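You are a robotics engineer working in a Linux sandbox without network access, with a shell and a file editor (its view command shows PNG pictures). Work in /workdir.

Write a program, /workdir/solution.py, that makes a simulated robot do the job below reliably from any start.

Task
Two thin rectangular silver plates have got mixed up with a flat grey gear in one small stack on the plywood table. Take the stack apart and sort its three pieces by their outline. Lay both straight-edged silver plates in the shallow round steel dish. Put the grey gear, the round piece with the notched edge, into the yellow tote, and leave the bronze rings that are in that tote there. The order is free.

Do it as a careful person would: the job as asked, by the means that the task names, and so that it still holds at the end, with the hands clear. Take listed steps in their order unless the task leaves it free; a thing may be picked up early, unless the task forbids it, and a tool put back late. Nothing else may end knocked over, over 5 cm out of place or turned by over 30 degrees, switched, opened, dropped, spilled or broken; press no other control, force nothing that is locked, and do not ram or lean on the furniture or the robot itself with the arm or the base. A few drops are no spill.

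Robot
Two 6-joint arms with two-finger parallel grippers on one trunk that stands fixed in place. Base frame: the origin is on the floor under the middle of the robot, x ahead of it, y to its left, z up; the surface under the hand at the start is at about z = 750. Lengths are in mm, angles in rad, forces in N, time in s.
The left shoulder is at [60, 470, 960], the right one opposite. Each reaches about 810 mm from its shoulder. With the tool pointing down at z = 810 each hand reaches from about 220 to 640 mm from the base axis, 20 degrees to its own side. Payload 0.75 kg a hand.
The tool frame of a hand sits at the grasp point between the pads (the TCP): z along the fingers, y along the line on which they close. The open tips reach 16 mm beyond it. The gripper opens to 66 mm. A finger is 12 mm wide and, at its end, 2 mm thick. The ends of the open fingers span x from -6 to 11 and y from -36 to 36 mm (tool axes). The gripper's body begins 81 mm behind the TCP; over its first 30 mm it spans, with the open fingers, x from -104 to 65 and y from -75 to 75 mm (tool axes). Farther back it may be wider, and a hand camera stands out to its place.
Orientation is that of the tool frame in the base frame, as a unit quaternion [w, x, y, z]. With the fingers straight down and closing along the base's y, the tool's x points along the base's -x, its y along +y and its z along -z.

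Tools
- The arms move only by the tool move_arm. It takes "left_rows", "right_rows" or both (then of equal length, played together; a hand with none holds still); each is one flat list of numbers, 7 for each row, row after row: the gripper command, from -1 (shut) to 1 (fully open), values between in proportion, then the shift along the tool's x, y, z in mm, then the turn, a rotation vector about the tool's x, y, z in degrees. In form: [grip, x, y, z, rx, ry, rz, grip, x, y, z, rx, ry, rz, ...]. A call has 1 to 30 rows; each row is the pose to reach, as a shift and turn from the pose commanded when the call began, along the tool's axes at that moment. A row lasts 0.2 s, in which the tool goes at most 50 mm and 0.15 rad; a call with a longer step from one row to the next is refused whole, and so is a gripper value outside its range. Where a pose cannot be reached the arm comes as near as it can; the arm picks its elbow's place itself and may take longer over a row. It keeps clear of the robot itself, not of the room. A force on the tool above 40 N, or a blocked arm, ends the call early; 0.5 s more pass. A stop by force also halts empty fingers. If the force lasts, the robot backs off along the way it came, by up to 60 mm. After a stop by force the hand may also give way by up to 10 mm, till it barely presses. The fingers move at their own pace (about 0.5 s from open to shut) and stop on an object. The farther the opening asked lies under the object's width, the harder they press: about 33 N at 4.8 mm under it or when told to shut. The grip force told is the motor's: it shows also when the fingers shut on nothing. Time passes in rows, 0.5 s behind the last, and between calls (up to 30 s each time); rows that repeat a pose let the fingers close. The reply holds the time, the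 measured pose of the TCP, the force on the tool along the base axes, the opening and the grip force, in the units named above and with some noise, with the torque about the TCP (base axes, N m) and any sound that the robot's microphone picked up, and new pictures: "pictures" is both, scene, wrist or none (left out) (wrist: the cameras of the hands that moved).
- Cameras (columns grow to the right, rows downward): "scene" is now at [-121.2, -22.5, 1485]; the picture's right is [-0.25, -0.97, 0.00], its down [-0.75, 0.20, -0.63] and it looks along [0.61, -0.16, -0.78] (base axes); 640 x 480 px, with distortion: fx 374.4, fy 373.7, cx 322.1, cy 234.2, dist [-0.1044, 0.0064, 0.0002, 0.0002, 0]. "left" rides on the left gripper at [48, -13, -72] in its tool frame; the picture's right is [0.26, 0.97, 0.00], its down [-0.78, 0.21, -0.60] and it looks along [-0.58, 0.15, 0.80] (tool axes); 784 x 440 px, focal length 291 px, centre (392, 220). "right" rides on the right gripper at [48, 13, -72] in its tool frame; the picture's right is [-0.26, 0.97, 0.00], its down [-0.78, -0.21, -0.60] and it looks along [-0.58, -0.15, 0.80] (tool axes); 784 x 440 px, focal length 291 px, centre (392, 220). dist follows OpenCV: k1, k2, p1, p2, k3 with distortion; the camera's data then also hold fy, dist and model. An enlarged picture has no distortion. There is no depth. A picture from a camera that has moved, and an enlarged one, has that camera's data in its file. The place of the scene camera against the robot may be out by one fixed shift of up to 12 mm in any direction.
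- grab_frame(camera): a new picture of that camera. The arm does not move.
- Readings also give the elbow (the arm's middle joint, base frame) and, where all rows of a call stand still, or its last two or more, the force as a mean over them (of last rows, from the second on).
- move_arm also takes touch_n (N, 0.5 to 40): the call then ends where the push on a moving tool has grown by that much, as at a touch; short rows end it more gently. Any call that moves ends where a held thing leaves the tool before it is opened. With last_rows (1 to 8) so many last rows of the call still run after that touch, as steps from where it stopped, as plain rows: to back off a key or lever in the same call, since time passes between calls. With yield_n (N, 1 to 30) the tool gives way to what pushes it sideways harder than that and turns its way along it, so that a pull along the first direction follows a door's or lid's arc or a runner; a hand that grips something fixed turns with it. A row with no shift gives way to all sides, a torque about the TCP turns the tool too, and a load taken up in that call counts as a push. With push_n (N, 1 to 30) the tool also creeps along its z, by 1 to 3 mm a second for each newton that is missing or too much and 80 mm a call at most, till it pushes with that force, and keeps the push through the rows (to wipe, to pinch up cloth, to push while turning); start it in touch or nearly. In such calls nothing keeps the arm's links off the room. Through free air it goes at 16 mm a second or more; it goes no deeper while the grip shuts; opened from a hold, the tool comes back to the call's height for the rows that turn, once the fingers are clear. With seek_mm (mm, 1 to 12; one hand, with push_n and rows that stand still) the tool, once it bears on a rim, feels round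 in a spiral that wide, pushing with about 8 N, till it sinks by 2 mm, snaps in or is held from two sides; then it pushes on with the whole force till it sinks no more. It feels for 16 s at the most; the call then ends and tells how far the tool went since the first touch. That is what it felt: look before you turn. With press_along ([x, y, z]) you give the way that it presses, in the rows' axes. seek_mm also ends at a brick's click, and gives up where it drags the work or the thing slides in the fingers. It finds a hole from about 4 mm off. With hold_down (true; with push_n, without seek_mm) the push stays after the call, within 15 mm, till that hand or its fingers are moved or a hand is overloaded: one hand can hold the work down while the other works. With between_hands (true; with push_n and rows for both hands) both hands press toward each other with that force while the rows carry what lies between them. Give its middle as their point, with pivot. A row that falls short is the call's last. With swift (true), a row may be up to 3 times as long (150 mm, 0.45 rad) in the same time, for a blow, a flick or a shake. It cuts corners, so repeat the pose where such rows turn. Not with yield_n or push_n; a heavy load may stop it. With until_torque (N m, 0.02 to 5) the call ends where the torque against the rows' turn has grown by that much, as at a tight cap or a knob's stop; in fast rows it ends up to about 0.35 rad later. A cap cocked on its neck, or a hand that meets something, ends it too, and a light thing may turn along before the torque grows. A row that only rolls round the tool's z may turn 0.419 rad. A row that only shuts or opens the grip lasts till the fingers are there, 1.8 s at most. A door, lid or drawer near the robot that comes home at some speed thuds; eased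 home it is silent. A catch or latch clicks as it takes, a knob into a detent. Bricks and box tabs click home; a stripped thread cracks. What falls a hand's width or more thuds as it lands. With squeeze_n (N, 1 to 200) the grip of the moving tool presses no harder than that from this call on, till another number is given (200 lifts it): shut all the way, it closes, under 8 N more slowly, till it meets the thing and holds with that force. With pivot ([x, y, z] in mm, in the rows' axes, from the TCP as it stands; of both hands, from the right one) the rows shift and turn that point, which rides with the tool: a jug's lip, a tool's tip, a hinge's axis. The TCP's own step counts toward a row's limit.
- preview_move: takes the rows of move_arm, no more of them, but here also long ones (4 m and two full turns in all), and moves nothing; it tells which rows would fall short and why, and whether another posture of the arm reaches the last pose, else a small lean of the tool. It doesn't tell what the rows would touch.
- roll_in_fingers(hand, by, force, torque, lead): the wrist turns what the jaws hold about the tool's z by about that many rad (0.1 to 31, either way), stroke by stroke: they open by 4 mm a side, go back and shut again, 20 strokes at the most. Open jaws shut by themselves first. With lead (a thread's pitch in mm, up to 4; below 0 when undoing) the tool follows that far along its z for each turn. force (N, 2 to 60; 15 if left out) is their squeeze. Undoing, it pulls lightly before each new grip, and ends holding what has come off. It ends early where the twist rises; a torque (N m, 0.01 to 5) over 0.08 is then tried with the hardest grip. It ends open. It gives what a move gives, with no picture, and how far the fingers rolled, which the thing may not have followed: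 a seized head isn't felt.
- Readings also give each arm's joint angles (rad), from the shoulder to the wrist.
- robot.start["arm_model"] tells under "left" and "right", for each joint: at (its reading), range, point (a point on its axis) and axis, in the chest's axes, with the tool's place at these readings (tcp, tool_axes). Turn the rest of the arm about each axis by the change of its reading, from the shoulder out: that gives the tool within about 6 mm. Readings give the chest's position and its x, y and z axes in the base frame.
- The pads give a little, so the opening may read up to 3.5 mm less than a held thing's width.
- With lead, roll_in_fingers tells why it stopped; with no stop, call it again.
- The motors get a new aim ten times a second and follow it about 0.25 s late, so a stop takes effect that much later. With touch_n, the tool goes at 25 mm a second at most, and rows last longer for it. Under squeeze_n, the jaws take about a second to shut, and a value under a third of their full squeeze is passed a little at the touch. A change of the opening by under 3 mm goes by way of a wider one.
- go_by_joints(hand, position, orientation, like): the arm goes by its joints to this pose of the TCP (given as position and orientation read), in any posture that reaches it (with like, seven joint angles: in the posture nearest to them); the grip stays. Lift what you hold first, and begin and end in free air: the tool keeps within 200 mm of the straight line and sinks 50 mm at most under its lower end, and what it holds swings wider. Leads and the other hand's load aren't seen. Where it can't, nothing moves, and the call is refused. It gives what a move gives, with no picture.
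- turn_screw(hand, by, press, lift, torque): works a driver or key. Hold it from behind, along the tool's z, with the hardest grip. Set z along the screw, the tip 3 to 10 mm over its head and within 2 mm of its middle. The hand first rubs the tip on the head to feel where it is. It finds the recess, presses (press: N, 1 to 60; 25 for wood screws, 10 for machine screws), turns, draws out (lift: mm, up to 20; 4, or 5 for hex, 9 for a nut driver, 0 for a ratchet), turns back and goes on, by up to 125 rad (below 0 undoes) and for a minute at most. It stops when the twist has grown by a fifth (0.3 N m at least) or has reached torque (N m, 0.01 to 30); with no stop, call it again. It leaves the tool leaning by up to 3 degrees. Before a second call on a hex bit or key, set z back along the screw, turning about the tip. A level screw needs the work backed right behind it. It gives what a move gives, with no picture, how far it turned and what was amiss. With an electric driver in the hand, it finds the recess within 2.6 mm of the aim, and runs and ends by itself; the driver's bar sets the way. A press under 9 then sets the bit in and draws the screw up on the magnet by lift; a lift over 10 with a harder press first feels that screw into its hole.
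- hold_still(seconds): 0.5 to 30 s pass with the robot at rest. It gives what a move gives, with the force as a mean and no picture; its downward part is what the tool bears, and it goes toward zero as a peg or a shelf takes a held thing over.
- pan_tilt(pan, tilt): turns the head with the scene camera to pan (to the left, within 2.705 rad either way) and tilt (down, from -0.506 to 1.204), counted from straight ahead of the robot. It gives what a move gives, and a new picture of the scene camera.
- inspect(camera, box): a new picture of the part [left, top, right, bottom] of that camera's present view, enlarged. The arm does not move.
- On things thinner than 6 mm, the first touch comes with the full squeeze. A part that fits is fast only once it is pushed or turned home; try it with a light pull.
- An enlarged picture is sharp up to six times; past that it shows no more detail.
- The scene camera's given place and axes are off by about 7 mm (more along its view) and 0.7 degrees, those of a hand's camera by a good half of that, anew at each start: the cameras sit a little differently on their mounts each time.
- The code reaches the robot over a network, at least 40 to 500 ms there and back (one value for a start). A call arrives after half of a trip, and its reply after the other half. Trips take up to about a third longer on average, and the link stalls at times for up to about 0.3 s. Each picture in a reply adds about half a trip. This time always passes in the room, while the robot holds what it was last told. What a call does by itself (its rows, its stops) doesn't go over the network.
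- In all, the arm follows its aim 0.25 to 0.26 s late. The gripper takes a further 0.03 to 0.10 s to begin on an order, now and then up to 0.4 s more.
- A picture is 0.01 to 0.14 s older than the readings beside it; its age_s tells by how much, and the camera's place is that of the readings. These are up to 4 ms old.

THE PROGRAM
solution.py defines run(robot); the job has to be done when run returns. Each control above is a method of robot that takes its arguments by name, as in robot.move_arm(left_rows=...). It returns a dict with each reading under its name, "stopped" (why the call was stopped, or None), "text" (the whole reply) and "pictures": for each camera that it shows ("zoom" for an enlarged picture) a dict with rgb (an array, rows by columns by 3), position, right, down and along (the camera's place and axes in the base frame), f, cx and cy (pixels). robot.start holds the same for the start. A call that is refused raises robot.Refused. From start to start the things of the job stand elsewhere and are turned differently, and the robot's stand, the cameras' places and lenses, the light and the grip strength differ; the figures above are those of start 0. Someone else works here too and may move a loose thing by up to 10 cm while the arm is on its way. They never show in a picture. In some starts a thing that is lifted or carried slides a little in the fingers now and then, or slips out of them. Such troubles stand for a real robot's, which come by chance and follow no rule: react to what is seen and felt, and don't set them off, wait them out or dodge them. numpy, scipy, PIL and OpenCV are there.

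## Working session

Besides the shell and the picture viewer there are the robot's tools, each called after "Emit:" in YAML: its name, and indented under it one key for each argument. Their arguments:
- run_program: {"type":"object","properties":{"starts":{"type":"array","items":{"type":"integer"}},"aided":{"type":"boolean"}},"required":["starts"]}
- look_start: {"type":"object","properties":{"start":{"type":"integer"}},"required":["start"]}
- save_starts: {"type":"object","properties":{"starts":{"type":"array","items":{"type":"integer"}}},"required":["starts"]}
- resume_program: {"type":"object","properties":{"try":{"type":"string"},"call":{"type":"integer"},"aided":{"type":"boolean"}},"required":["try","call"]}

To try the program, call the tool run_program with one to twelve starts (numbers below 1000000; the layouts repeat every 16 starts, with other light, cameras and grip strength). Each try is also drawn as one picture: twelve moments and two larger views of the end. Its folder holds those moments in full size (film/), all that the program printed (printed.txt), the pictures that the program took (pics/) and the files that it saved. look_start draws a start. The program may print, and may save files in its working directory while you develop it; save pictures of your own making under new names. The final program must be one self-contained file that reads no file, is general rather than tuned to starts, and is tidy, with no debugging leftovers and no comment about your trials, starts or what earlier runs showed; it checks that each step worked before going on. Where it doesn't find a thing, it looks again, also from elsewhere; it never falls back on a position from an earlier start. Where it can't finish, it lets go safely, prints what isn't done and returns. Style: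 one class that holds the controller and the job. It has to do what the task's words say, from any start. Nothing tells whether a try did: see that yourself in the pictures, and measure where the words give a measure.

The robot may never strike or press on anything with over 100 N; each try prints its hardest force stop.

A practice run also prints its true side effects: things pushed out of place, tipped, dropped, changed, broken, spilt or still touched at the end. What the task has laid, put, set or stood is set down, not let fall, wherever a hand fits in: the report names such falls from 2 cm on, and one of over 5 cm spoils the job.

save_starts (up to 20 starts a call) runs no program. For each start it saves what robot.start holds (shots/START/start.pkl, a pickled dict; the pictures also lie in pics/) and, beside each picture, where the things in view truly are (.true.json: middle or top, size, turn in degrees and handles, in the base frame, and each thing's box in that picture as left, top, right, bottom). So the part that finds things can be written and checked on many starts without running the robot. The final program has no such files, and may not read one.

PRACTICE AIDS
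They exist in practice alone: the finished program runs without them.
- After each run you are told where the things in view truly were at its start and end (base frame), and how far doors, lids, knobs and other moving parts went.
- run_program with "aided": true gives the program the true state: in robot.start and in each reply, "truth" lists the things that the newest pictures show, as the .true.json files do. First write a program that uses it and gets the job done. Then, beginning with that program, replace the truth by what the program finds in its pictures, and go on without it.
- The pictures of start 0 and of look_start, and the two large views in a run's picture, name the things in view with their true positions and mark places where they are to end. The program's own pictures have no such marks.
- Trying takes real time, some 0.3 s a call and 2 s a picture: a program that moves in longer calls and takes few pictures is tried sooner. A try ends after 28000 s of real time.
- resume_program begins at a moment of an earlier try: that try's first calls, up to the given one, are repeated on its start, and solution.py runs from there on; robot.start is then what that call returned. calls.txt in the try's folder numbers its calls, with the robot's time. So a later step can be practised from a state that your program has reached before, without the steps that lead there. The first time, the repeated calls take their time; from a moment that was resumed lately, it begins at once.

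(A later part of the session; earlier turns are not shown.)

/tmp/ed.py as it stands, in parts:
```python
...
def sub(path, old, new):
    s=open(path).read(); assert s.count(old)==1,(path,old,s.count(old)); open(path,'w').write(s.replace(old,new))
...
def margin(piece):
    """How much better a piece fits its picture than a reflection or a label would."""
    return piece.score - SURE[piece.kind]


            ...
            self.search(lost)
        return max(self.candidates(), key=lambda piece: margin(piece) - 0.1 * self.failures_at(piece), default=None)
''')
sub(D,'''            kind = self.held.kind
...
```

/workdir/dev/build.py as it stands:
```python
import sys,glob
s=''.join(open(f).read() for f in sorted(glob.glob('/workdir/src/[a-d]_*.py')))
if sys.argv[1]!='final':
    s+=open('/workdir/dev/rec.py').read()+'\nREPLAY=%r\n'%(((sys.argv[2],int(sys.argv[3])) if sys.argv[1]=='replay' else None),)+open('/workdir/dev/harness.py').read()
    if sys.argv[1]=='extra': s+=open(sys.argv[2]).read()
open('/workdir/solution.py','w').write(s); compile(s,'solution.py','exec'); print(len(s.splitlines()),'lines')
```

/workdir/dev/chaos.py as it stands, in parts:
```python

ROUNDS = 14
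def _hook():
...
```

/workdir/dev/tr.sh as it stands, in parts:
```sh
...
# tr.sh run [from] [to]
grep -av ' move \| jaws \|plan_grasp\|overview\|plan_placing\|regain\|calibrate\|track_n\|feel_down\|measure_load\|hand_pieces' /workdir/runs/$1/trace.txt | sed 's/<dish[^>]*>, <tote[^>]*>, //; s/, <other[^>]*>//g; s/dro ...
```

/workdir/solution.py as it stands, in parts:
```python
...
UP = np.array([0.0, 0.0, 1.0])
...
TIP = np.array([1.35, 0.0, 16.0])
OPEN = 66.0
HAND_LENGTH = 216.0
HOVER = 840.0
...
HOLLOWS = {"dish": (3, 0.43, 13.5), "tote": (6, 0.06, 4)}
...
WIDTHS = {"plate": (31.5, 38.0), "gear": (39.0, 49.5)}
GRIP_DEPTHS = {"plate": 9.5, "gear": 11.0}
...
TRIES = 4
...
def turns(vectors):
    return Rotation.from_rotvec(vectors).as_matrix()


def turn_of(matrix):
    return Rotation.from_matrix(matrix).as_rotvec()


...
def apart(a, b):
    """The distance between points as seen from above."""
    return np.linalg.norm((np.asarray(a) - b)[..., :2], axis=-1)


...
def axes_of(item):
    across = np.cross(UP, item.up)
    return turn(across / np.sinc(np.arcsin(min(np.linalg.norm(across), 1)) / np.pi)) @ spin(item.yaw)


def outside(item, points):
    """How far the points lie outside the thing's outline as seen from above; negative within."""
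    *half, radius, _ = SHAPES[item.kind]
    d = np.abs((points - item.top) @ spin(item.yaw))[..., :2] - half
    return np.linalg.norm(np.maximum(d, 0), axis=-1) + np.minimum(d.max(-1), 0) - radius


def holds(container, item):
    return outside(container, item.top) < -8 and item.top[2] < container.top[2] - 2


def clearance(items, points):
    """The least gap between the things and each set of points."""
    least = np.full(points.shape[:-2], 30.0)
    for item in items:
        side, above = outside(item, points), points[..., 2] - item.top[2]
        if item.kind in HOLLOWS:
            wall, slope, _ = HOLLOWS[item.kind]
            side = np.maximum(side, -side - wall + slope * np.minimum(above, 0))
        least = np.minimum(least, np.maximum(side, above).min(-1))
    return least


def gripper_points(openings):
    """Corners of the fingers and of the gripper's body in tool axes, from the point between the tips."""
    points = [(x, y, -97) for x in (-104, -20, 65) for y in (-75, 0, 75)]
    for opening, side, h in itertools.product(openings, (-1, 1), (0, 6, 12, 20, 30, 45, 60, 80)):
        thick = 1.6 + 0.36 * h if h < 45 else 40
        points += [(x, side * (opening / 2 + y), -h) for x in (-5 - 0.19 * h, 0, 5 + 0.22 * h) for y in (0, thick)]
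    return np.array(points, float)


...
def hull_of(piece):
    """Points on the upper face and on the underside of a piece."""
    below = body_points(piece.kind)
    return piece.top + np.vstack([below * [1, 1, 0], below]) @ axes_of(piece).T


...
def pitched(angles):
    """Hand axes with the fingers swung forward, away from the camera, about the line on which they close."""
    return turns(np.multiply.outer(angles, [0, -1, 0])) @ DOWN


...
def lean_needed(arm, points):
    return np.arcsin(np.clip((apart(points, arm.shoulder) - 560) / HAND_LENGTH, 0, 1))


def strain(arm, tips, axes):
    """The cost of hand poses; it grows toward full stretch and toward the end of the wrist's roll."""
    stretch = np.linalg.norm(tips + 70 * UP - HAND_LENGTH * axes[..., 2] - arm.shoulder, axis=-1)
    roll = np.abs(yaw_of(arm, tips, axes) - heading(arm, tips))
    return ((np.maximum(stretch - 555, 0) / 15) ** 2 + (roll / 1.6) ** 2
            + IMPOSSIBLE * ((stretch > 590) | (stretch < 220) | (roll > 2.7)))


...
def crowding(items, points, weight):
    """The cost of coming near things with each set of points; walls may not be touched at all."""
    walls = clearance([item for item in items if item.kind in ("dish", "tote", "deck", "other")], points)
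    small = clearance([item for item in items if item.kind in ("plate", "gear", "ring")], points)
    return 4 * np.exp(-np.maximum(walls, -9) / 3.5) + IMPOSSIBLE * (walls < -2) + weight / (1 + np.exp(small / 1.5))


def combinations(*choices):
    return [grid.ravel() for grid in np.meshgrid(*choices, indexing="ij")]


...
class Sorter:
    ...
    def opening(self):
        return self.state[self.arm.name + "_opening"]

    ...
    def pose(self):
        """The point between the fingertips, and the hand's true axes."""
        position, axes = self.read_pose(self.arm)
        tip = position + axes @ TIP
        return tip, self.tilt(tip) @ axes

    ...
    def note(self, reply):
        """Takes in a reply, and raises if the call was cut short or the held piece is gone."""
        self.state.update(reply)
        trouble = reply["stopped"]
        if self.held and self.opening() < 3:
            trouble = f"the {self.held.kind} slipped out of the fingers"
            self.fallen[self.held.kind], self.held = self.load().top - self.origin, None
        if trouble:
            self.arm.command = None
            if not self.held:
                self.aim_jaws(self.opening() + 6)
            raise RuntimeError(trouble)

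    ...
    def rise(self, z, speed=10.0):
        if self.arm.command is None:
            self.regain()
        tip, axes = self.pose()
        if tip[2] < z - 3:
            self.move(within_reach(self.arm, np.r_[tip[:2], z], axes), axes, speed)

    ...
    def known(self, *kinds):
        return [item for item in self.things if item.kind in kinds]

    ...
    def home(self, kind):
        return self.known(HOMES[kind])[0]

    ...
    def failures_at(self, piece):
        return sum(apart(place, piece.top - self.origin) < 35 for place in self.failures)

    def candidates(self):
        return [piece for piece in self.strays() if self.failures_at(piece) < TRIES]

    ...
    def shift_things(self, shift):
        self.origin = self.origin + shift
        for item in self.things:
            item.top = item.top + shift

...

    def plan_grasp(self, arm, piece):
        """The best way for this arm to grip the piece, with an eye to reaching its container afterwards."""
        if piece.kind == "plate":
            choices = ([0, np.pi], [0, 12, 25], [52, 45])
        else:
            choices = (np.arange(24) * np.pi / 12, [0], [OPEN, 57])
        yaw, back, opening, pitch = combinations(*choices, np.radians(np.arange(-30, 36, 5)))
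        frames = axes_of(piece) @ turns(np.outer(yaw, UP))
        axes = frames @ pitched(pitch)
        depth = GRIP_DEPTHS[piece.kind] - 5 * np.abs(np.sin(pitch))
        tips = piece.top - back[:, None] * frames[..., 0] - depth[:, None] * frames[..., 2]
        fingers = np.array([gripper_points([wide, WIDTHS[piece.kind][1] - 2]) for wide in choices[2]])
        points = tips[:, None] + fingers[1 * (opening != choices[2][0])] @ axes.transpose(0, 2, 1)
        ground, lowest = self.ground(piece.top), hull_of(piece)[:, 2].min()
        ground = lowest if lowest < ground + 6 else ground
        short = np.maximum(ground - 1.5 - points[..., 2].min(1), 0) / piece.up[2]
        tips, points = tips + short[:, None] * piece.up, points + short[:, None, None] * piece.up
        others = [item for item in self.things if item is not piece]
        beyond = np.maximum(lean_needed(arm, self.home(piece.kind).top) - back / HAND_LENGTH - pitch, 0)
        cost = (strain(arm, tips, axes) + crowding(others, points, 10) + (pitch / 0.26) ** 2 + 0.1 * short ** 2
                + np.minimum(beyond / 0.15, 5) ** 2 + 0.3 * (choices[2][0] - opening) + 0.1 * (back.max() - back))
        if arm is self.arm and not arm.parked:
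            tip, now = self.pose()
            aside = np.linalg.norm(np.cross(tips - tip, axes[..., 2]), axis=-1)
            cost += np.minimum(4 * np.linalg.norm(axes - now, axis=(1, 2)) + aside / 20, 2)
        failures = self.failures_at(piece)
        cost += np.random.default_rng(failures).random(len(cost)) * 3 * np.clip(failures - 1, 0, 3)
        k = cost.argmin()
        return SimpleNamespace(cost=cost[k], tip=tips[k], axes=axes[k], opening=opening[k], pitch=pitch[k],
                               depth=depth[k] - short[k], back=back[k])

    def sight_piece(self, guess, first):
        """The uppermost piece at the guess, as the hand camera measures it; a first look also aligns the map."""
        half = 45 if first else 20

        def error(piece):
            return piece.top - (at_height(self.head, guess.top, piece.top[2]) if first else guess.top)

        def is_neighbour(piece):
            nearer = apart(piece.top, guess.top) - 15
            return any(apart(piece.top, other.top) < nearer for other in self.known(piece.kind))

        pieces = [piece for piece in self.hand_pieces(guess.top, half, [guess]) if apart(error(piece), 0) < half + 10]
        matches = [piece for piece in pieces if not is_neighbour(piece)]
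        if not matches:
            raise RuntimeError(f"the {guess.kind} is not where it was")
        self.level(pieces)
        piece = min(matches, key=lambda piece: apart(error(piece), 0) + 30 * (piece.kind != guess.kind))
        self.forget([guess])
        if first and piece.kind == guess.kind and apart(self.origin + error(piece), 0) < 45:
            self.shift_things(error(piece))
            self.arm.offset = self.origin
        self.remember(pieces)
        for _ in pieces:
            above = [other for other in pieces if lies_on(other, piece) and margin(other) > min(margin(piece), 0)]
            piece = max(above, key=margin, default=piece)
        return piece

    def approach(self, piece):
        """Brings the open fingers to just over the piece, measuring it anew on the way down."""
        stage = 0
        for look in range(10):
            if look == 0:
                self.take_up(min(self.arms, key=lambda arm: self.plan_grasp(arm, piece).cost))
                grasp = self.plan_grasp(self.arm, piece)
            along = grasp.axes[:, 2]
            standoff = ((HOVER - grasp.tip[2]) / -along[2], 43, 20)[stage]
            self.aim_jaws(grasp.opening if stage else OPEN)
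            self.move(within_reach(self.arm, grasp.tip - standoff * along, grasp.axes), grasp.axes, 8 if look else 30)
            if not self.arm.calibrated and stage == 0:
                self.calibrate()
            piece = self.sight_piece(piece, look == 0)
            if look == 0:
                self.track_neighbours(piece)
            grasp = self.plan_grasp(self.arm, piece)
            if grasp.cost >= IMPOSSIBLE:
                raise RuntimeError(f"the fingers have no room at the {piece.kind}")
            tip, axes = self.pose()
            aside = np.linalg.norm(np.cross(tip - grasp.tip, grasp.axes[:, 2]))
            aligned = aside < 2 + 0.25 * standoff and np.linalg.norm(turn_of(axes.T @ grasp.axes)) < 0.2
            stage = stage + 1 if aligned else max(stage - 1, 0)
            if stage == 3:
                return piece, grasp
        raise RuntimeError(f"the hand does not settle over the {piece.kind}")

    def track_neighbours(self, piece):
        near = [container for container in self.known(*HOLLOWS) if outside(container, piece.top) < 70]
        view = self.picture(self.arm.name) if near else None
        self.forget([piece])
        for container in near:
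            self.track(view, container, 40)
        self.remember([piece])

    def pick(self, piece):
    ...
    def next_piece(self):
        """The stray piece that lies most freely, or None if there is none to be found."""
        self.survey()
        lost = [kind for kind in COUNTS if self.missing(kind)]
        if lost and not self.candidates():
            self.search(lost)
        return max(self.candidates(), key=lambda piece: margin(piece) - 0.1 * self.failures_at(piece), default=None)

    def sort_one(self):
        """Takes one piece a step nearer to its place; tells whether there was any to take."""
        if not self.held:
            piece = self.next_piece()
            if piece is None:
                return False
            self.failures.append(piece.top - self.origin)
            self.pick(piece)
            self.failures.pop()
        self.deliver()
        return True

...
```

View /workdir/m0.png

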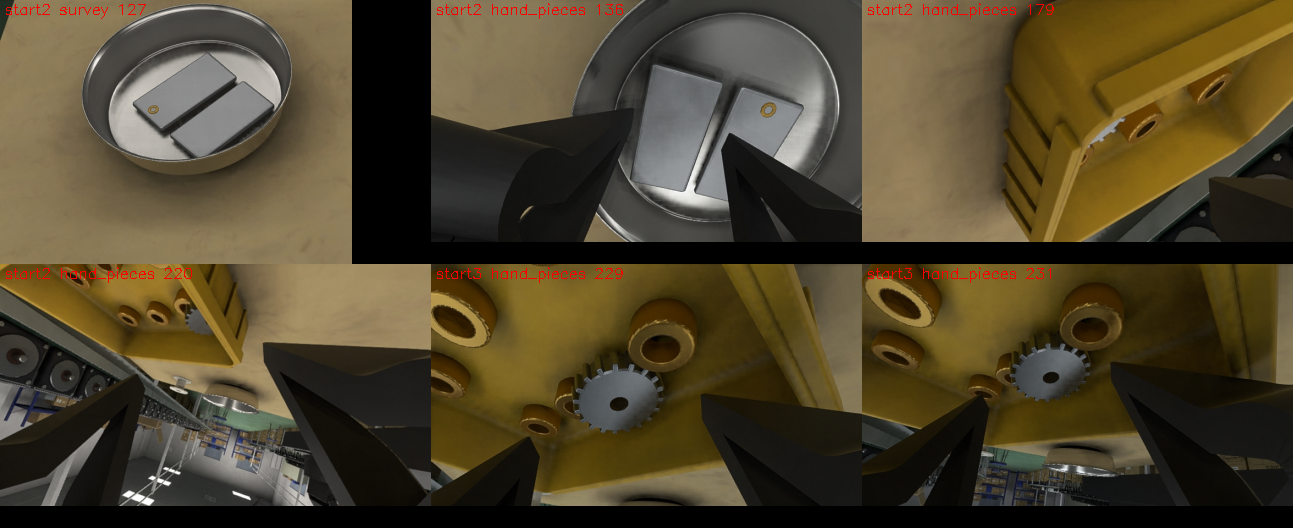

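```bash
cd /workdir; cp -r src src_016; cat > /tmp/ed5.py <<'EOF'
exec(open('/tmp/ed.py').read().split("sub(A,")[0])
sub(B,'''    """The least gap between the things and each set of points."""
    least = np.full(points.shape[:-2], 30.0)
''','''    """The least gap between the things and each set of points; a set belongs on its lowest point's side of a wall."""
    least, lowest = np.full(points.shape[:-2], 30.0), points[..., 2].argmin(-1)[..., None]
''')
sub(B,'''            side = np.maximum(side, -side - wall + slope * np.minimum(above, 0))
''','''            side = np.where(np.take_along_axis(side, lowest, -1) > 0, side, slope * np.minimum(above, 0) - side - wall)
''')
sub(B,'(0, 6, 12, 20, 30, 45, 60, 80)','(0, 6, 12, 20, 28, 36, 45, 55, 67, 80)')
sub(B,'IMPOSSIBLE * (walls < -2)','IMPOSSIBLE * (walls < -4)')
sub(B,'''def combinations(''','''def screening(containers, eyes, point):
    """The cost of looking at a point from each of these places closely past a container's rim."""
    cost = np.zeros(len(eyes))
    for container in (container for container in containers if container.top[2] > point[2]):
        crossing = point + (eyes - point) * (container.top[2] - point[2]) / (eyes[:, 2:] - point[2])
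        cost += 0.4 * np.clip(24 - np.sign(outside(container, point)) * outside(container, crossing), 0, 30)
    return cost


def unlike(tips, axes, tip, own_axes):
    """How much hand poses differ from one pose; a shift along the fingers does not count."""
    aside = np.linalg.norm(np.cross(tips - tip, axes[..., 2]), axis=-1)
    return 4 * np.linalg.norm(axes - own_axes, axis=(-2, -1)) + aside / 20


def combinations(''')
sub(D,'''if self.held and self.opening() < 3:''','''if self.held and self.opening() < WIDTHS[self.held.kind][0] - 8:''')
sub(D,'''        return sum(apart(place, piece.top - self.origin) < 35 for place in self.failures)
''','''        """The hand's poses at which picking up a piece at this place has failed."""
        return [(tip + self.origin, axes) for place, tip, axes in self.failures
                if apart(place + self.origin, piece.top) < 35]
''')
sub(D,'if self.failures_at(piece) < TRIES]','if len(self.failures_at(piece)) < TRIES]')
s=open(D).read()
i=s.index('    def plan_grasp('); j=s.index('    def sight_piece(')
s=s[:i]+'''    def plan_grasp(self, arm, piece):
        """The best way for this arm to grip the piece, with an eye to reaching its container afterwards."""
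        if piece.kind == "plate":
            yaws, backs, openings = [0, np.pi], [25, 12, 0, -25], np.array([52, 45])
        else:
            yaws, backs, openings = np.arange(24) * np.pi / 12, [0], np.array([OPEN, 57, 52])
        yaw, back, size, pitch = combinations(yaws, backs, range(len(openings)), np.radians(np.arange(-30, 36, 5)))
        frames = axes_of(piece) @ turns(np.outer(yaw, UP))
        axes = frames @ pitched(pitch)
        depth = GRIP_DEPTHS[piece.kind] - 5 * np.abs(np.sin(pitch))
        tips = piece.top - back[:, None] * frames[..., 0] - depth[:, None] * frames[..., 2]
        fingers = np.array([gripper_points([opening, WIDTHS[piece.kind][1] - 2]) for opening in openings])
        points = tips[:, None] + fingers[size] @ axes.transpose(0, 2, 1)
        ground, lowest = self.ground(piece.top), hull_of(piece)[:, 2].min()
        ground = lowest if lowest < ground + 6 else ground
        short = np.maximum(ground - 1.5 - points[..., 2].min(1), 0) / piece.up[2]
        tips, points = tips + short[:, None] * piece.up, points + short[:, None, None] * piece.up
        others = [item for item in self.things if item is not piece]
        beyond = np.maximum(lean_needed(arm, self.home(piece.kind).top) - back / HAND_LENGTH - pitch, 0)
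        cost = (strain(arm, tips, axes) + crowding(others, points, 15) + (pitch / 0.26) ** 2 + 0.1 * short ** 2
                + np.minimum(beyond / 0.15, 5) ** 2 + 0.3 * (openings[0] - openings[size]) + 0.1 * (backs[0] - back)
                + screening(self.known(*HOLLOWS), tips + axes @ (arm.eye - 3 * TIP), piece.top))
        for failure in self.failures_at(piece):
            cost += 8 * np.exp(-unlike(tips, axes, *failure) / 1.5)
        if arm is self.arm and not arm.parked:
            cost += np.minimum(unlike(tips, axes, *self.pose()), 2 if self.pose()[0][2] > HOVER - 15 else 6)
        k = cost.argmin()
        return SimpleNamespace(cost=cost[k], tip=tips[k], axes=axes[k], opening=openings[size[k]], pitch=pitch[k],
                               depth=depth[k] - short[k], back=back[k])

'''+s[j:]
open(D,'w').write(s)
sub(D,'''            self.arm.offset = self.origin
''','''            self.arm.offset = self.origin
        elif piece.kind == guess.kind and apart(error(piece), 0) < 12:
            self.shift_things(error(piece) * [1, 1, 0])
''')
sub(D,'''            if look == 0:
                self.track_neighbours(piece)
''','''            if stage == 0:
                self.track_neighbours(piece)
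''')
sub(D,'''            aligned = aside < 2 + 0.25 * standoff and np.linalg.norm(turn_of(axes.T @ grasp.axes)) < 0.2
            stage = stage + 1 if aligned else max(stage - 1, 0)
            if stage == 3:
''','''            askew = np.linalg.norm(turn_of(axes.T @ grasp.axes))
            if aside < 2 + 0.25 * standoff and askew < 0.2:
                stage += 1
            elif aside < 20 and askew < 0.35 and stage == 2:
                stage = 1
            else:
                stage = 0
                self.rise(HOVER - 5)
            if stage == 3:
''')
sub(D,'''        """The stray piece that lies most freely, or None if there is none to be found."""''',
'''        """A piece that fell into its container, else the stray one that lies most freely; None if there is none."""''')
sub(D,'''        return max(self.candidates(), key=lambda piece: margin(piece) - 0.1 * self.failures_at(piece), default=None)
''','''        return max(self.candidates(), default=None, key=lambda piece: (
            holds(self.home(piece.kind), piece), margin(piece) - 0.1 * len(self.failures_at(piece))))
''')
sub(D,'''            self.failures.append(piece.top - self.origin)
            self.pick(piece)
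            self.failures.pop()
''','''            place = piece.top - self.origin
            try:
                self.pick(piece)
            finally:
                if not self.held:
                    tip, axes = self.pose()
                    self.failures.append((place, tip - self.origin, axes))
''')
EOF
python3 /tmp/ed5.py; python3 dev/build.py final; awk 'length>120' solution.py; sed -i 's/^ROUNDS = 14/ROUNDS = 16/' dev/chaos.py; python3 dev/build.py extra dev/chaos.py
```

```text
1293 lines
1415 lines
```

Emit:
run_program:
  starts: [2,3,8,10]
  aided: true

```text
start 2: the program ran to its end; ended at 645 s after 308 calls; force stops 0; side effects: spur gear was let fall 5 cm into its place; lot plate was let fall 3 cm into its place; picture: runs/017_start2/film.png
truly, at the start (base frame, mm): lot plate middle [340.0, 50.0, 769.0], turned 0.0 degrees; steel parts dish middle [448.0, 232.0, 771.0], turned 58.0 degrees; spur gear middle [340.0, 50.0, 761.0], turned 0.0 degrees; odd parts tote middle [576.0, -73.0, 775.0], turned 114.0 degrees; lot plate middle [340.0, 50.0, 752.0], turned 0.0 degrees; bronze bush middle [513.0, -67.0, 760.0], turned 99.0 degrees; bronze bush middle [536.0, -124.0, 760.0], turned 137.0 degrees; bronze bush middle [562.0, -41.0, 760.0], turned 108.0 degrees; bronze bush middle [590.0, -105.0, 760.0], turned 91.0 degrees; bronze bush middle [612.0, -19.0, 760.0], turned 101.0 degrees; bronze bush middle [641.0, -76.0, 760.0], turned 134.0 degrees; coil bobbin middle [600.0, 280.0, 768.0], turned 0.0 degrees
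truly, at the end (base frame, mm): lot plate middle [441.0, 211.0, 766.0], turned -16.0 degrees; steel parts dish middle [448.0, 231.0, 771.0], turned 58.0 degrees; spur gear middle [495.0, -71.0, 768.0], turned 49.0 degrees; odd parts tote middle [576.0, -73.0, 775.0], turned 114.0 degrees; lot plate middle [442.0, 180.0, 783.0], turned -11.0 degrees
Not done: 1 plate not seen laid in the dish; 1 gear not seen laid in the tote

start 3: the program ran to its end; ended at 560 s after 238 calls; force stops 0; side effects: spur gear was let fall 3 cm into its place; picture: runs/017_start3/film.png
truly, at the start (base frame, mm): lot plate middle [290.0, 50.0, 769.0], turned 0.0 degrees; steel parts dish middle [353.0, 234.0, 771.0], turned -40.0 degrees; spur gear middle [290.0, 50.0, 761.0], turned 0.0 degrees; odd parts tote middle [560.0, -20.0, 775.0], turned 144.0 degrees; lot plate middle [290.0, 50.0, 752.0], turned 0.0 degrees; coil bobbin middle [550.0, 280.0, 768.0], turned 0.0 degrees; bronze bush middle [503.0, -47.0, 760.0], turned 129.0 degrees; bronze bush middle [563.0, 45.0, 760.0], turned 131.0 degrees; bronze bush middle [531.0, 1.0, 760.0], turned 139.0 degrees; bronze bush middle [551.0, -84.0, 760.0], turned 168.0 degrees; bronze bush middle [618.0, 10.0, 760.0], turned 164.0 degrees; bronze bush middle [588.0, -40.0, 760.0], turned 121.0 degrees
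truly, at the end (base frame, mm): lot plate middle [365.0, 253.0, 766.0], turned -31.0 degrees; steel parts dish middle [353.0, 234.0, 771.0], turned -39.0 degrees; spur gear middle [482.0, -30.0, 777.0], turned 42.0 degrees; odd parts tote middle [560.0, -20.0, 775.0], turned 144.0 degrees; lot plate middle [340.0, 214.0, 766.0], turned -29.0 degrees; coil bobbin middle [550.0, 280.0, 768.0], turned 0.0 degrees
Not done: 1 gear not seen laid in the tote

start 8: the program ran to its end; ended at 581 s after 256 calls; force stops 0; side effects: spur part was dropped, not set down; spur gear was let fall 6 cm into its place; picture: runs/017_start8/film.png
truly, at the start (base frame, mm): lot plate middle [290.0, 50.0, 769.0], turned 0.0 degrees; steel parts dish middle [415.0, 164.0, 771.0], turned 85.0 degrees; spur gear middle [290.0, 50.0, 761.0], turned 0.0 degrees; odd parts tote middle [565.0, -97.0, 775.0], turned -46.0 degrees; lot plate middle [290.0, 50.0, 752.0], turned 0.0 degrees; bronze bush middle [503.0, -116.0, 760.0], turned -26.0 degrees; bronze bush middle [541.0, -72.0, 760.0], turned -69.0 degrees; bronze bush middle [549.0, -160.0, 760.0], turned -60.0 degrees; bronze bush middle [585.0, -35.0, 760.0], turned -23.0 degrees; bronze bush middle [589.0, -123.0, 760.0], turned -52.0 degrees; bronze bush middle [626.0, -81.0, 760.0], turned -61.0 degrees; coil bobbin middle [550.0, 280.0, 768.0], turned 0.0 degrees
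truly, at the end (base frame, mm): lot plate middle [396.0, 152.0, 766.0], turned -54.0 degrees; steel parts dish middle [415.0, 164.0, 771.0], turned 86.0 degrees; spur gear middle [545.0, -114.0, 760.0], turned 48.0 degrees; odd parts tote middle [565.0, -97.0, 775.0], turned -46.0 degrees; lot plate middle [396.0, 156.0, 771.0], turned -32.0 degrees; coil bobbin middle [550.0, 280.0, 768.0], turned 0.0 degrees
Not done: 1 plate not seen laid in the dish

start 10: the program ran to its end; ended at 378 s after 201 calls; force stops 0; side effects: none; picture: runs/017_start10/film.png
truly, at the start (base frame, mm): lot plate middle [340.0, -50.0, 769.0], turned 0.0 degrees; steel parts dish middle [351.0, 86.0, 771.0], turned 163.0 degrees; spur gear middle [340.0, -50.0, 761.0], turned 0.0 degrees; odd parts tote middle [482.0, -248.0, 775.0], turned -124.0 degrees; lot plate middle [340.0, -50.0, 752.0], turned 0.0 degrees; bronze bush middle [417.0, -247.0, 760.0], turned -137.0 degrees; bronze bush middle [450.0, -192.0, 760.0], turned -104.0 degrees; bronze bush middle [462.0, -277.0, 760.0], turned -129.0 degrees; bronze bush middle [501.0, -219.0, 760.0], turned -147.0 degrees; bronze bush middle [511.0, -304.0, 760.0], turned -139.0 degrees; bronze bush middle [547.0, -254.0, 760.0], turned -100.0 degrees; coil bobbin middle [600.0, 180.0, 768.0], turned 0.0 degrees
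truly, at the end (base frame, mm): lot plate middle [327.0, 122.0, 766.0], turned -116.0 degrees; steel parts dish middle [350.0, 111.0, 771.0], turned 171.0 degrees; spur gear middle [505.0, -254.0, 760.0], turned -16.0 degrees; odd parts tote middle [484.0, -243.0, 775.0], turned -126.0 degrees; lot plate middle [373.0, 104.0, 766.0], turned 59.0 degrees; bronze bush middle [419.0, -240.0, 760.0], turned -139.0 degrees; bronze bush middle [463.0, -272.0, 760.0], turned -132.0 degrees; bronze bush middle [511.0, -300.0, 760.0], turned -141.0 degrees; bronze bush middle [470.0, -207.0, 760.0], turned -103.0 degrees; bronze bush middle [504.0, -215.0, 760.0], turned -149.0 degrees
Done: all three pieces are sorted.
```

```bash
cd /workdir; for s in 2 3 8 10; do echo "== $s"; grep -a "DROP\|Trying\| search " runs/017_start$s/trace.txt | sed 's/Trying again: //; s/  */ /g' | cut -c1-150; done
```

```text
== 2
DROP plate want -33 #29 [([440.0, 204.0, 766.0], 0, -16.0), ([340.0, 50.0, 752.0], 0, 0.0)] [[448.0, 232.0, 771.0]]
the plate slipped out of the fingers
DROP gear want -2 #91 [([495.0, -71.0, 768.0], 160, 49.0)] [[576.0, -73.0, 775.0]]
the gear slipped out of the fingers
the plate is not where it was
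DROP plate want -17 #131 [([441.0, 211.0, 766.0], 0, -16.0), ([442.0, 180.0, 783.0], 54, -11.0)] [[448.0, 231.0, 771.0]]
the plate slipped out of the fingers
the fingers have no room at the gear
 278.5 #168 search [[plate, gear]] -> None 
the fingers have no room at the gear
 309.6 #183 search [[plate, gear]] -> None 
the fingers have no room at the gear
 390.0 #214 search [[plate, gear]] -> None 
the fingers have no room at the gear
 640.7 #307 search [[plate, gear]] -> None 
== 3
DROP plate want -21 #27 [([357.0, 249.0, 766.0], 180, -30.0), ([290.0, 50.0, 752.0], 0, 0.0)] [[353.0, 234.0, 771.0]]
the plate slipped out of the fingers
DROP gear want -6 #88 [([482.0, -30.0, 777.0], 67, 42.0)] [[560.0, -20.0, 775.0]]
the gear slipped out of the fingers
DROP plate want -26 #112 [([365.0, 252.0, 766.0], 180, -31.0), ([278.0, 54.0, 752.0], 0, 2.0)] [[353.0, 234.0, 771.0]]
the plate slipped out of the fingers
 554.4 #237 search [[gear]] -> None 
== 8
DROP plate want -27 #27 [([408.0, 145.0, 766.0], 0, -53.0), ([290.0, 50.0, 752.0], 0, 0.0)] [[415.0, 164.0, 771.0]]
the plate slipped out of the fingers
DROP gear want -40 #88 [([531.0, -107.0, 767.0], 19, 37.0)] [[565.0, -97.0, 775.0]]
the gear slipped out of the fingers
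the plate is not where it was
DROP plate want -21 #169 [([396.0, 152.0, 766.0], 0, -54.0), ([396.0, 156.0, 771.0], 0, -32.0)] [[415.0, 164.0, 771.0]]
the plate slipped out of the fingers
 576.0 #255 search [[plate]] -> None 
== 10
DROP plate want 6 #28 [([372.0, -10.0, 755.0], 171, -47.0), ([340.0, -50.0, 752.0], 0, 0.0)] [[351.0, 86.0, 771.0]]
the plate slipped out of the fingers
DROP gear want 8 #55 [([446.0, -184.0, 766.0], 163, 73.0)] [[482.0, -248.0, 775.0]]
the gear slipped out of the fingers
DROP plate want -3 #87 [([384.0, -1.0, 752.0], 180, -39.0), ([340.0, -51.0, 752.0], 0, 0.0)] [[352.0, 111.0, 771.0]]
the plate slipped out of the fingers
 308.7 #170 search [[gear]] -> None 
```

```bash
cd /workdir; awk '/DROP gear/{f=1} f' runs/017_start8/trace.txt | grep -a "gear\|Trying\|tote.*plan\|feel_down" | grep -av "hand_pieces\|overview\|track_n" | sed 's/<dish[^>]*>//g; s/droop.*//; s/<other[^>]*>//g; s/<tote[^>]*>/T/g; s/<plate[^>]*>/P/g; s/  */ /g' | cut -c1-165 | head -48
```

```text
DROP gear want -40 #88 [([531.0, -107.0, 767.0], 19, 37.0)] [[565.0, -97.0, 775.0]]
Trying again: the gear slipped out of the fingers
 183.4 #98 survey [] -> None [, T, P, <gear [ 543.3 -121.3 762. ] y0 t0 s0.58>, P, ] rings 5 laid [1, 0]
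 183.4 #98 plan_grasp [left, <gear [ 543.3 -121.3 762. ] y0 t0 s0.58>] -> <plan c188.1 [ 543.3 -121.3 753.9] y-60 t35 opening=66.00 back=0.00 pitch=0.61> 
 183.4 #98 plan_grasp [right, <gear [ 543.3 -121.3 762. ] y0 t0 s0.58>] -> <plan c7.8 [ 543.3 -121.3 752.3] y75 t15 opening=52.00 back=0.00 pitch=0.26> 
 183.4 #98 plan_grasp [right, <gear [ 553.9 -122.9 762. ] y0 t0 s0.58>] -> <plan c8.6 [ 553.9 -122.9 752.3] y75 t15 opening=52.00 back=0.00 pitch=0.26> 
 195.1 #100 sight_piece [<gear [ 553.9 -122.9 762. ] y0 t0 s0.58>, True] -> <gear [ 532.8 -111. 772.6] y0 t16 s1.00> 
 195.1 #101 plan_grasp [right, <gear [ 532.8 -111. 772.6] y0 t16 s1.00>] -> <plan c6.7 [ 530.4 -111.4 764. ] y29 t11 opening=66.00 back=0.00 pitch=0.44> 
 201.4 #103 sight_piece [<gear [ 532.8 -111. 772.6] y0 t16 s1.00>, False] -> <gear [ 535.5 -111.5 771.8] y0 t16 s1.00> 
 201.4 #104 plan_grasp [right, <gear [ 535.5 -111.5 771.8] y0 t16 s1.00>] -> <plan c4.9 [ 533. -112. 763.3] y29 t11 opening=66.00 back=0.00 pitch=0.44> 
 205.7 #106 sight_piece [<gear [ 535.5 -111.5 771.8] y0 t16 s1.00>, False] -> <gear [ 535.6 -112.1 771.3] y0 t16 s0.95> 
 205.7 #106 plan_grasp [right, <gear [ 535.6 -112.1 771.3] y0 t16 s0.95>] -> <plan c5.2 [ 533.3 -112.7 762.7] y29 t11 opening=66.00 back=0.00 pitch=0.44> 
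 209.0 #108 sight_piece [<gear [ 535.6 -112.1 771.3] y0 t16 s0.95>, False] -> <gear [ 535.4 -112.3 771.5] y0 t15 s0.81> 
 209.0 #108 plan_grasp [right, <gear [ 535.4 -112.3 771.5] y0 t15 s0.81>] -> <plan c5.3 [ 533.2 -113.1 763. ] y30 t11 opening=66.00 back=0.00 pitch=0.44> 
 218.1 #112 plan_placing [T] -> <plan c4.3 [ 547. -120.5 763.9] y31 t15 room=2.05> 
 225.4 #116 plan_placing [T] -> <plan c2.8 [ 543.6 -123.7 764.6] y30 t13 room=2.90> 
 231.7 #118 plan_placing [T] -> <plan c2.7 [ 543.6 -122.2 764.6] y30 t13 room=2.98> 
 245.3 #126 feel_down [749.6] -> True tip [ 545. -121.6 757.4] F [-5.7, -3.1, 9.0]
 261.8 #139 survey [] -> None [, T, P, <gear [ 549.2 -127.2 762. ] y0 t0 s1.00>, P, ] rings 6 laid [1, 1]
 272.7 #141 sight_piece [P, True] -> P 
Trying again: the plate is not where it was
 286.2 #152 survey [] -> None [, T, P, <gear [ 549.2 -127.3 762. ] y0 t0 s1.00>, P, ] rings 6 laid [1, 1]
 296.9 #154 sight_piece [P, True] -> P 
 301.9 #157 sight_piece [P, False] -> P 
 304.7 #159 sight_piece [P, False] -> P 
Trying again: the plate slipped out of the fingers
 337.6 #179 survey [] -> None [, T, P, <gear [ 549.2 -127.2 762. ] y0 t0 s1.00>, ] rings 6 laid [1, 1]
```

```bash
cd /workdir; ls; ls runs 2>/dev/null | tail -20; wc -l src/*.py; cat dev/build.py
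```

```text
dev
m0.png
m1.png
pics
runs
shots
solution.py
src
src_013
src_014b
src_016
start0
015_start116
015_start117
015_start118
015_start119
015_start120
015_start121
015_start122
015_start123
016_start10
016_start12
016_start13
016_start2
016_start3
016_start6
016_start8
016_start9
017_start10
017_start2
017_start3
017_start8
   43 src/a_head.py
  198 src/b_geom.py
  357 src/c_vis.py
  695 src/d_job.py
 1293 total
import sys,glob
s=''.join(open(f).read() for f in sorted(glob.glob('/workdir/src/[a-d]_*.py')))
if sys.argv[1]!='final':
    s+=open('/workdir/dev/rec.py').read()+'\nREPLAY=%r\n'%(((sys.argv[2],int(sys.argv[3])) if sys.argv[1]=='replay' else None),)+open('/workdir/dev/harness.py').read()
    if sys.argv[1]=='extra': s+=open(sys.argv[2]).read()
open('/workdir/solution.py','w').write(s); compile(s,'solution.py','exec'); print(len(s.splitlines()),'lines')
```

```bash
cd /workdir; cat src/a_head.py src/b_geom.py
```

```text
"""Sorts a stack of two plates and a gear: the plates into the steel dish, the gear into the yellow tote.

The scene camera tells what lies where. The hand camera then measures each piece and each container
just before the fingers go down. Lengths are in mm, angles in rad.
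"""
import itertools
from types import SimpleNamespace

import cv2
import numpy as np
from scipy import ndimage as ndi
from scipy.optimize import least_squares, minimize
from scipy.spatial.transform import Rotation

HANDS = ("left", "right")
JOINTS = [0, 1, 3, 4, 5, 6]
UP = np.array([0.0, 0.0, 1.0])
DOWN = np.diag([-1.0, 1.0, -1.0])
TIP = np.array([1.35, 0.0, 16.0])
OPEN = 66.0
HAND_LENGTH = 216.0
HOVER = 840.0
TABLE = 750.0
CORNERS = np.array([[1, 1, 0], [-1, 1, 0], [-1, -1, 0], [1, -1, 0]]) / 2
PLATE_FACE = np.array([68.0, 34.6, 0.0])
GEAR_RADII = np.array([20.3, 23.6])
GEAR_BORE = 4.9

# Each kind is a rounded rectangle: half sides of its core, radius round that, height.
SHAPES = {"plate": (35, 18, 0, 5), "gear": (0, 0, 24, 12), "ring": (0, 0, 14, 12), "dish": (0, 0, 75, 42),
          "tote": (70, 95, 6, 50), "other": (0, 0, 32, 45), "deck": (200, 600, 0, 80)}
# Containers: thickness of the wall at the rim, its inward slope, height of the floor.
HOLLOWS = {"dish": (3, 0.43, 13.5), "tote": (6, 0.06, 4)}
HOMES = {"plate": "dish", "gear": "tote"}
COUNTS = {"plate": 2, "gear": 1}
WIDTHS = {"plate": (31.5, 38.0), "gear": (39.0, 49.5)}
GRIP_DEPTHS = {"plate": 9.5, "gear": 11.0}
IMPOSSIBLE = 100.0
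FAIR = {"plate": 0.55, "gear": 0.35}
SURE = {"plate": 0.68, "gear": 0.45}
SPANS = {"dish": 58, "tote": 88}
ROUNDS = 20
TRIES = 4


# ---- geometry

def turn(vector):
    return cv2.Rodrigues(np.asarray(vector, float))[0]


def turns(vectors):
    return Rotation.from_rotvec(vectors).as_matrix()


def turn_of(matrix):
    return Rotation.from_matrix(matrix).as_rotvec()


def spin(angle):
    return turn([0.0, 0.0, angle])


def wrap(angle):
    return (angle + np.pi) % (2 * np.pi) - np.pi


def unit(v):
    return v / np.linalg.norm(v, axis=-1, keepdims=True)


def apart(a, b):
    """The distance between points as seen from above."""
    return np.linalg.norm((np.asarray(a) - b)[..., :2], axis=-1)


def circle(count):
    angles = np.arange(count) * 2 * np.pi / count
    return np.stack([np.cos(angles), np.sin(angles), np.zeros(count)], -1)


def level_grid(middle, half, step):
    s = np.arange(-round(half / step), round(half / step) + 1) * step
    return np.asarray(middle, float) + np.stack(np.broadcast_arrays(s[:, None], s, 0.0), -1)


def thing(kind, top, yaw=0.0, up=UP, score=1.0):
    """Something on the table; top is the middle of its upper face or rim, up that face's normal."""
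    return SimpleNamespace(kind=kind, top=np.array(top, float), yaw=yaw, up=up, score=score)


def floor_of(container):
    return container.top[2] - SHAPES[container.kind][3] + HOLLOWS[container.kind][2]


def axes_of(item):
    across = np.cross(UP, item.up)
    return turn(across / np.sinc(np.arcsin(min(np.linalg.norm(across), 1)) / np.pi)) @ spin(item.yaw)


def outside(item, points):
    """How far the points lie outside the thing's outline as seen from above; negative within."""
    *half, radius, _ = SHAPES[item.kind]
    d = np.abs((points - item.top) @ spin(item.yaw))[..., :2] - half
    return np.linalg.norm(np.maximum(d, 0), axis=-1) + np.minimum(d.max(-1), 0) - radius


def holds(container, item):
    return outside(container, item.top) < -8 and item.top[2] < container.top[2] - 2


def clearance(items, points):
    """The least gap between the things and each set of points; a set belongs on its lowest point's side of a wall."""
    least, lowest = np.full(points.shape[:-2], 30.0), points[..., 2].argmin(-1)[..., None]
    for item in items:
        side, above = outside(item, points), points[..., 2] - item.top[2]
        if item.kind in HOLLOWS:
            wall, slope, _ = HOLLOWS[item.kind]
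            side = np.where(np.take_along_axis(side, lowest, -1) > 0, side, slope * np.minimum(above, 0) - side - wall)
        least = np.minimum(least, np.maximum(side, above).min(-1))
    return least


def gripper_points(openings):
    """Corners of the fingers and of the gripper's body in tool axes, from the point between the tips."""
    points = [(x, y, -97) for x in (-104, -20, 65) for y in (-75, 0, 75)]
    for opening, side, h in itertools.product(openings, (-1, 1), (0, 6, 12, 20, 28, 36, 45, 55, 67, 80)):
        thick = 1.6 + 0.36 * h if h < 45 else 40
        points += [(x, side * (opening / 2 + y), -h) for x in (-5 - 0.19 * h, 0, 5 + 0.22 * h) for y in (0, thick)]
    return np.array(points, float)


def body_points(kind):
    """Points on the underside of a piece in its own axes, from the middle of its upper face."""
    *half, radius, height = SHAPES[kind]
    ways = circle(24)
    rim = np.clip(ways * 50, [-half[0], -half[1], 0], [*half, 0]) + ways * radius
    return np.vstack([rim, rim[::3] / 2]) - UP * height


def hull_of(piece):
    """Points on the upper face and on the underside of a piece."""
    below = body_points(piece.kind)
    return piece.top + np.vstack([below * [1, 1, 0], below]) @ axes_of(piece).T


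def lies_on(upper, lower):
    face = np.split(hull_of(upper), 2)[0]
    over = face[outside(lower, face) < -1]
    return len(over) > 0 and np.mean((over - lower.top) @ lower.up) > 2


# ---- the arms

def forward(arm, q):
    """The pose of the TCP and its Jacobian at these joint angles."""
    rotation, shift, axes, points = np.eye(3), np.zeros(3), [], []
    for axis, point, angle in zip(arm.axis, arm.point, q - arm.at):
        axes.append(rotation @ axis)
        points.append(rotation @ point + shift)
        joint = turn(axis * angle)
        rotation, shift = rotation @ joint, shift + rotation @ (point - joint @ point)
    tcp = rotation @ arm.tcp + shift
    return tcp, rotation @ arm.tool, np.hstack([np.cross(axes, tcp - np.array(points)), axes]).T


def inverse(arm, position, axes, q):
    q = np.array(q, float)
    for _ in range(40):
        p, a, jacobian = forward(arm, q)
        error = np.r_[position - p, turn_of(axes @ a.T)]
        if np.abs(error * [1, 1, 1, 500, 500, 500]).max() < 0.03:
            return q
        step = np.linalg.lstsq(jacobian, error, rcond=None)[0]
        q += step / max(1, np.abs(step).max() / 0.3)
    raise RuntimeError("a pose is out of reach")


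def heading(arm, points):
    d = points - arm.shoulder
    return np.arctan2(d[..., 1], d[..., 0])


def yaw_of(arm, tips, axes):
    """The hand's turn about the vertical, counted so that the wrist need not roll past its stop."""
    ahead = heading(arm, tips)
    return ahead + wrap(np.arctan2(-axes[..., 0, 1], axes[..., 1, 1]) - ahead)


def pitched(angles):
    """Hand axes with the fingers swung forward, away from the camera, about the line on which they close."""
    return turns(np.multiply.outer(angles, [0, -1, 0])) @ DOWN


def leaning(arm, points, angles):
    """Turns about the points that bring the wrist toward the shoulder."""
    return turns(np.cross(unit((points - arm.shoulder) * [1, 1, 0]), UP) * np.asarray(angles)[..., None])


def lean_needed(arm, points):
    return np.arcsin(np.clip((apart(points, arm.shoulder) - 560) / HAND_LENGTH, 0, 1))


def strain(arm, tips, axes):
    """The cost of hand poses; it grows toward full stretch and toward the end of the wrist's roll."""
    stretch = np.linalg.norm(tips + 70 * UP - HAND_LENGTH * axes[..., 2] - arm.shoulder, axis=-1)
    roll = np.abs(yaw_of(arm, tips, axes) - heading(arm, tips))
    return ((np.maximum(stretch - 555, 0) / 15) ** 2 + (roll / 1.6) ** 2
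            + IMPOSSIBLE * ((stretch > 590) | (stretch < 220) | (roll > 2.7)))


def within_reach(arm, tip, axes):
    """The nearest point at the same height that the fingertips reach at ease."""
    wrist = tip - HAND_LENGTH * axes[:, 2] - arm.shoulder
    return tip - unit(wrist * [1, 1, 0]) * max(apart(wrist, 0) - np.sqrt(583 ** 2 - wrist[2] ** 2), 0)


def crowding(items, points, weight):
    """The cost of coming near things with each set of points; walls may not be touched at all."""
    walls = clearance([item for item in items if item.kind in ("dish", "tote", "deck", "other")], points)
    small = clearance([item for item in items if item.kind in ("plate", "gear", "ring")], points)
    return 4 * np.exp(-np.maximum(walls, -9) / 3.5) + IMPOSSIBLE * (walls < -4) + weight / (1 + np.exp(small / 1.5))


def screening(containers, eyes, point):
    """The cost of looking at a point from each of these places closely past a container's rim."""
    cost = np.zeros(len(eyes))
    for container in (container for container in containers if container.top[2] > point[2]):
        crossing = point + (eyes - point) * (container.top[2] - point[2]) / (eyes[:, 2:] - point[2])
        cost += 0.4 * np.clip(24 - np.sign(outside(container, point)) * outside(container, crossing), 0, 30)
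    return cost


def unlike(tips, axes, tip, own_axes):
    """How much hand poses differ from one pose; a shift along the fingers does not count."""
    aside = np.linalg.norm(np.cross(tips - tip, axes[..., 2]), axis=-1)
    return 4 * np.linalg.norm(axes - own_axes, axis=(-2, -1)) + aside / 20


def combinations(*choices):
    return [grid.ravel() for grid in np.meshgrid(*choices, indexing="ij")]
```

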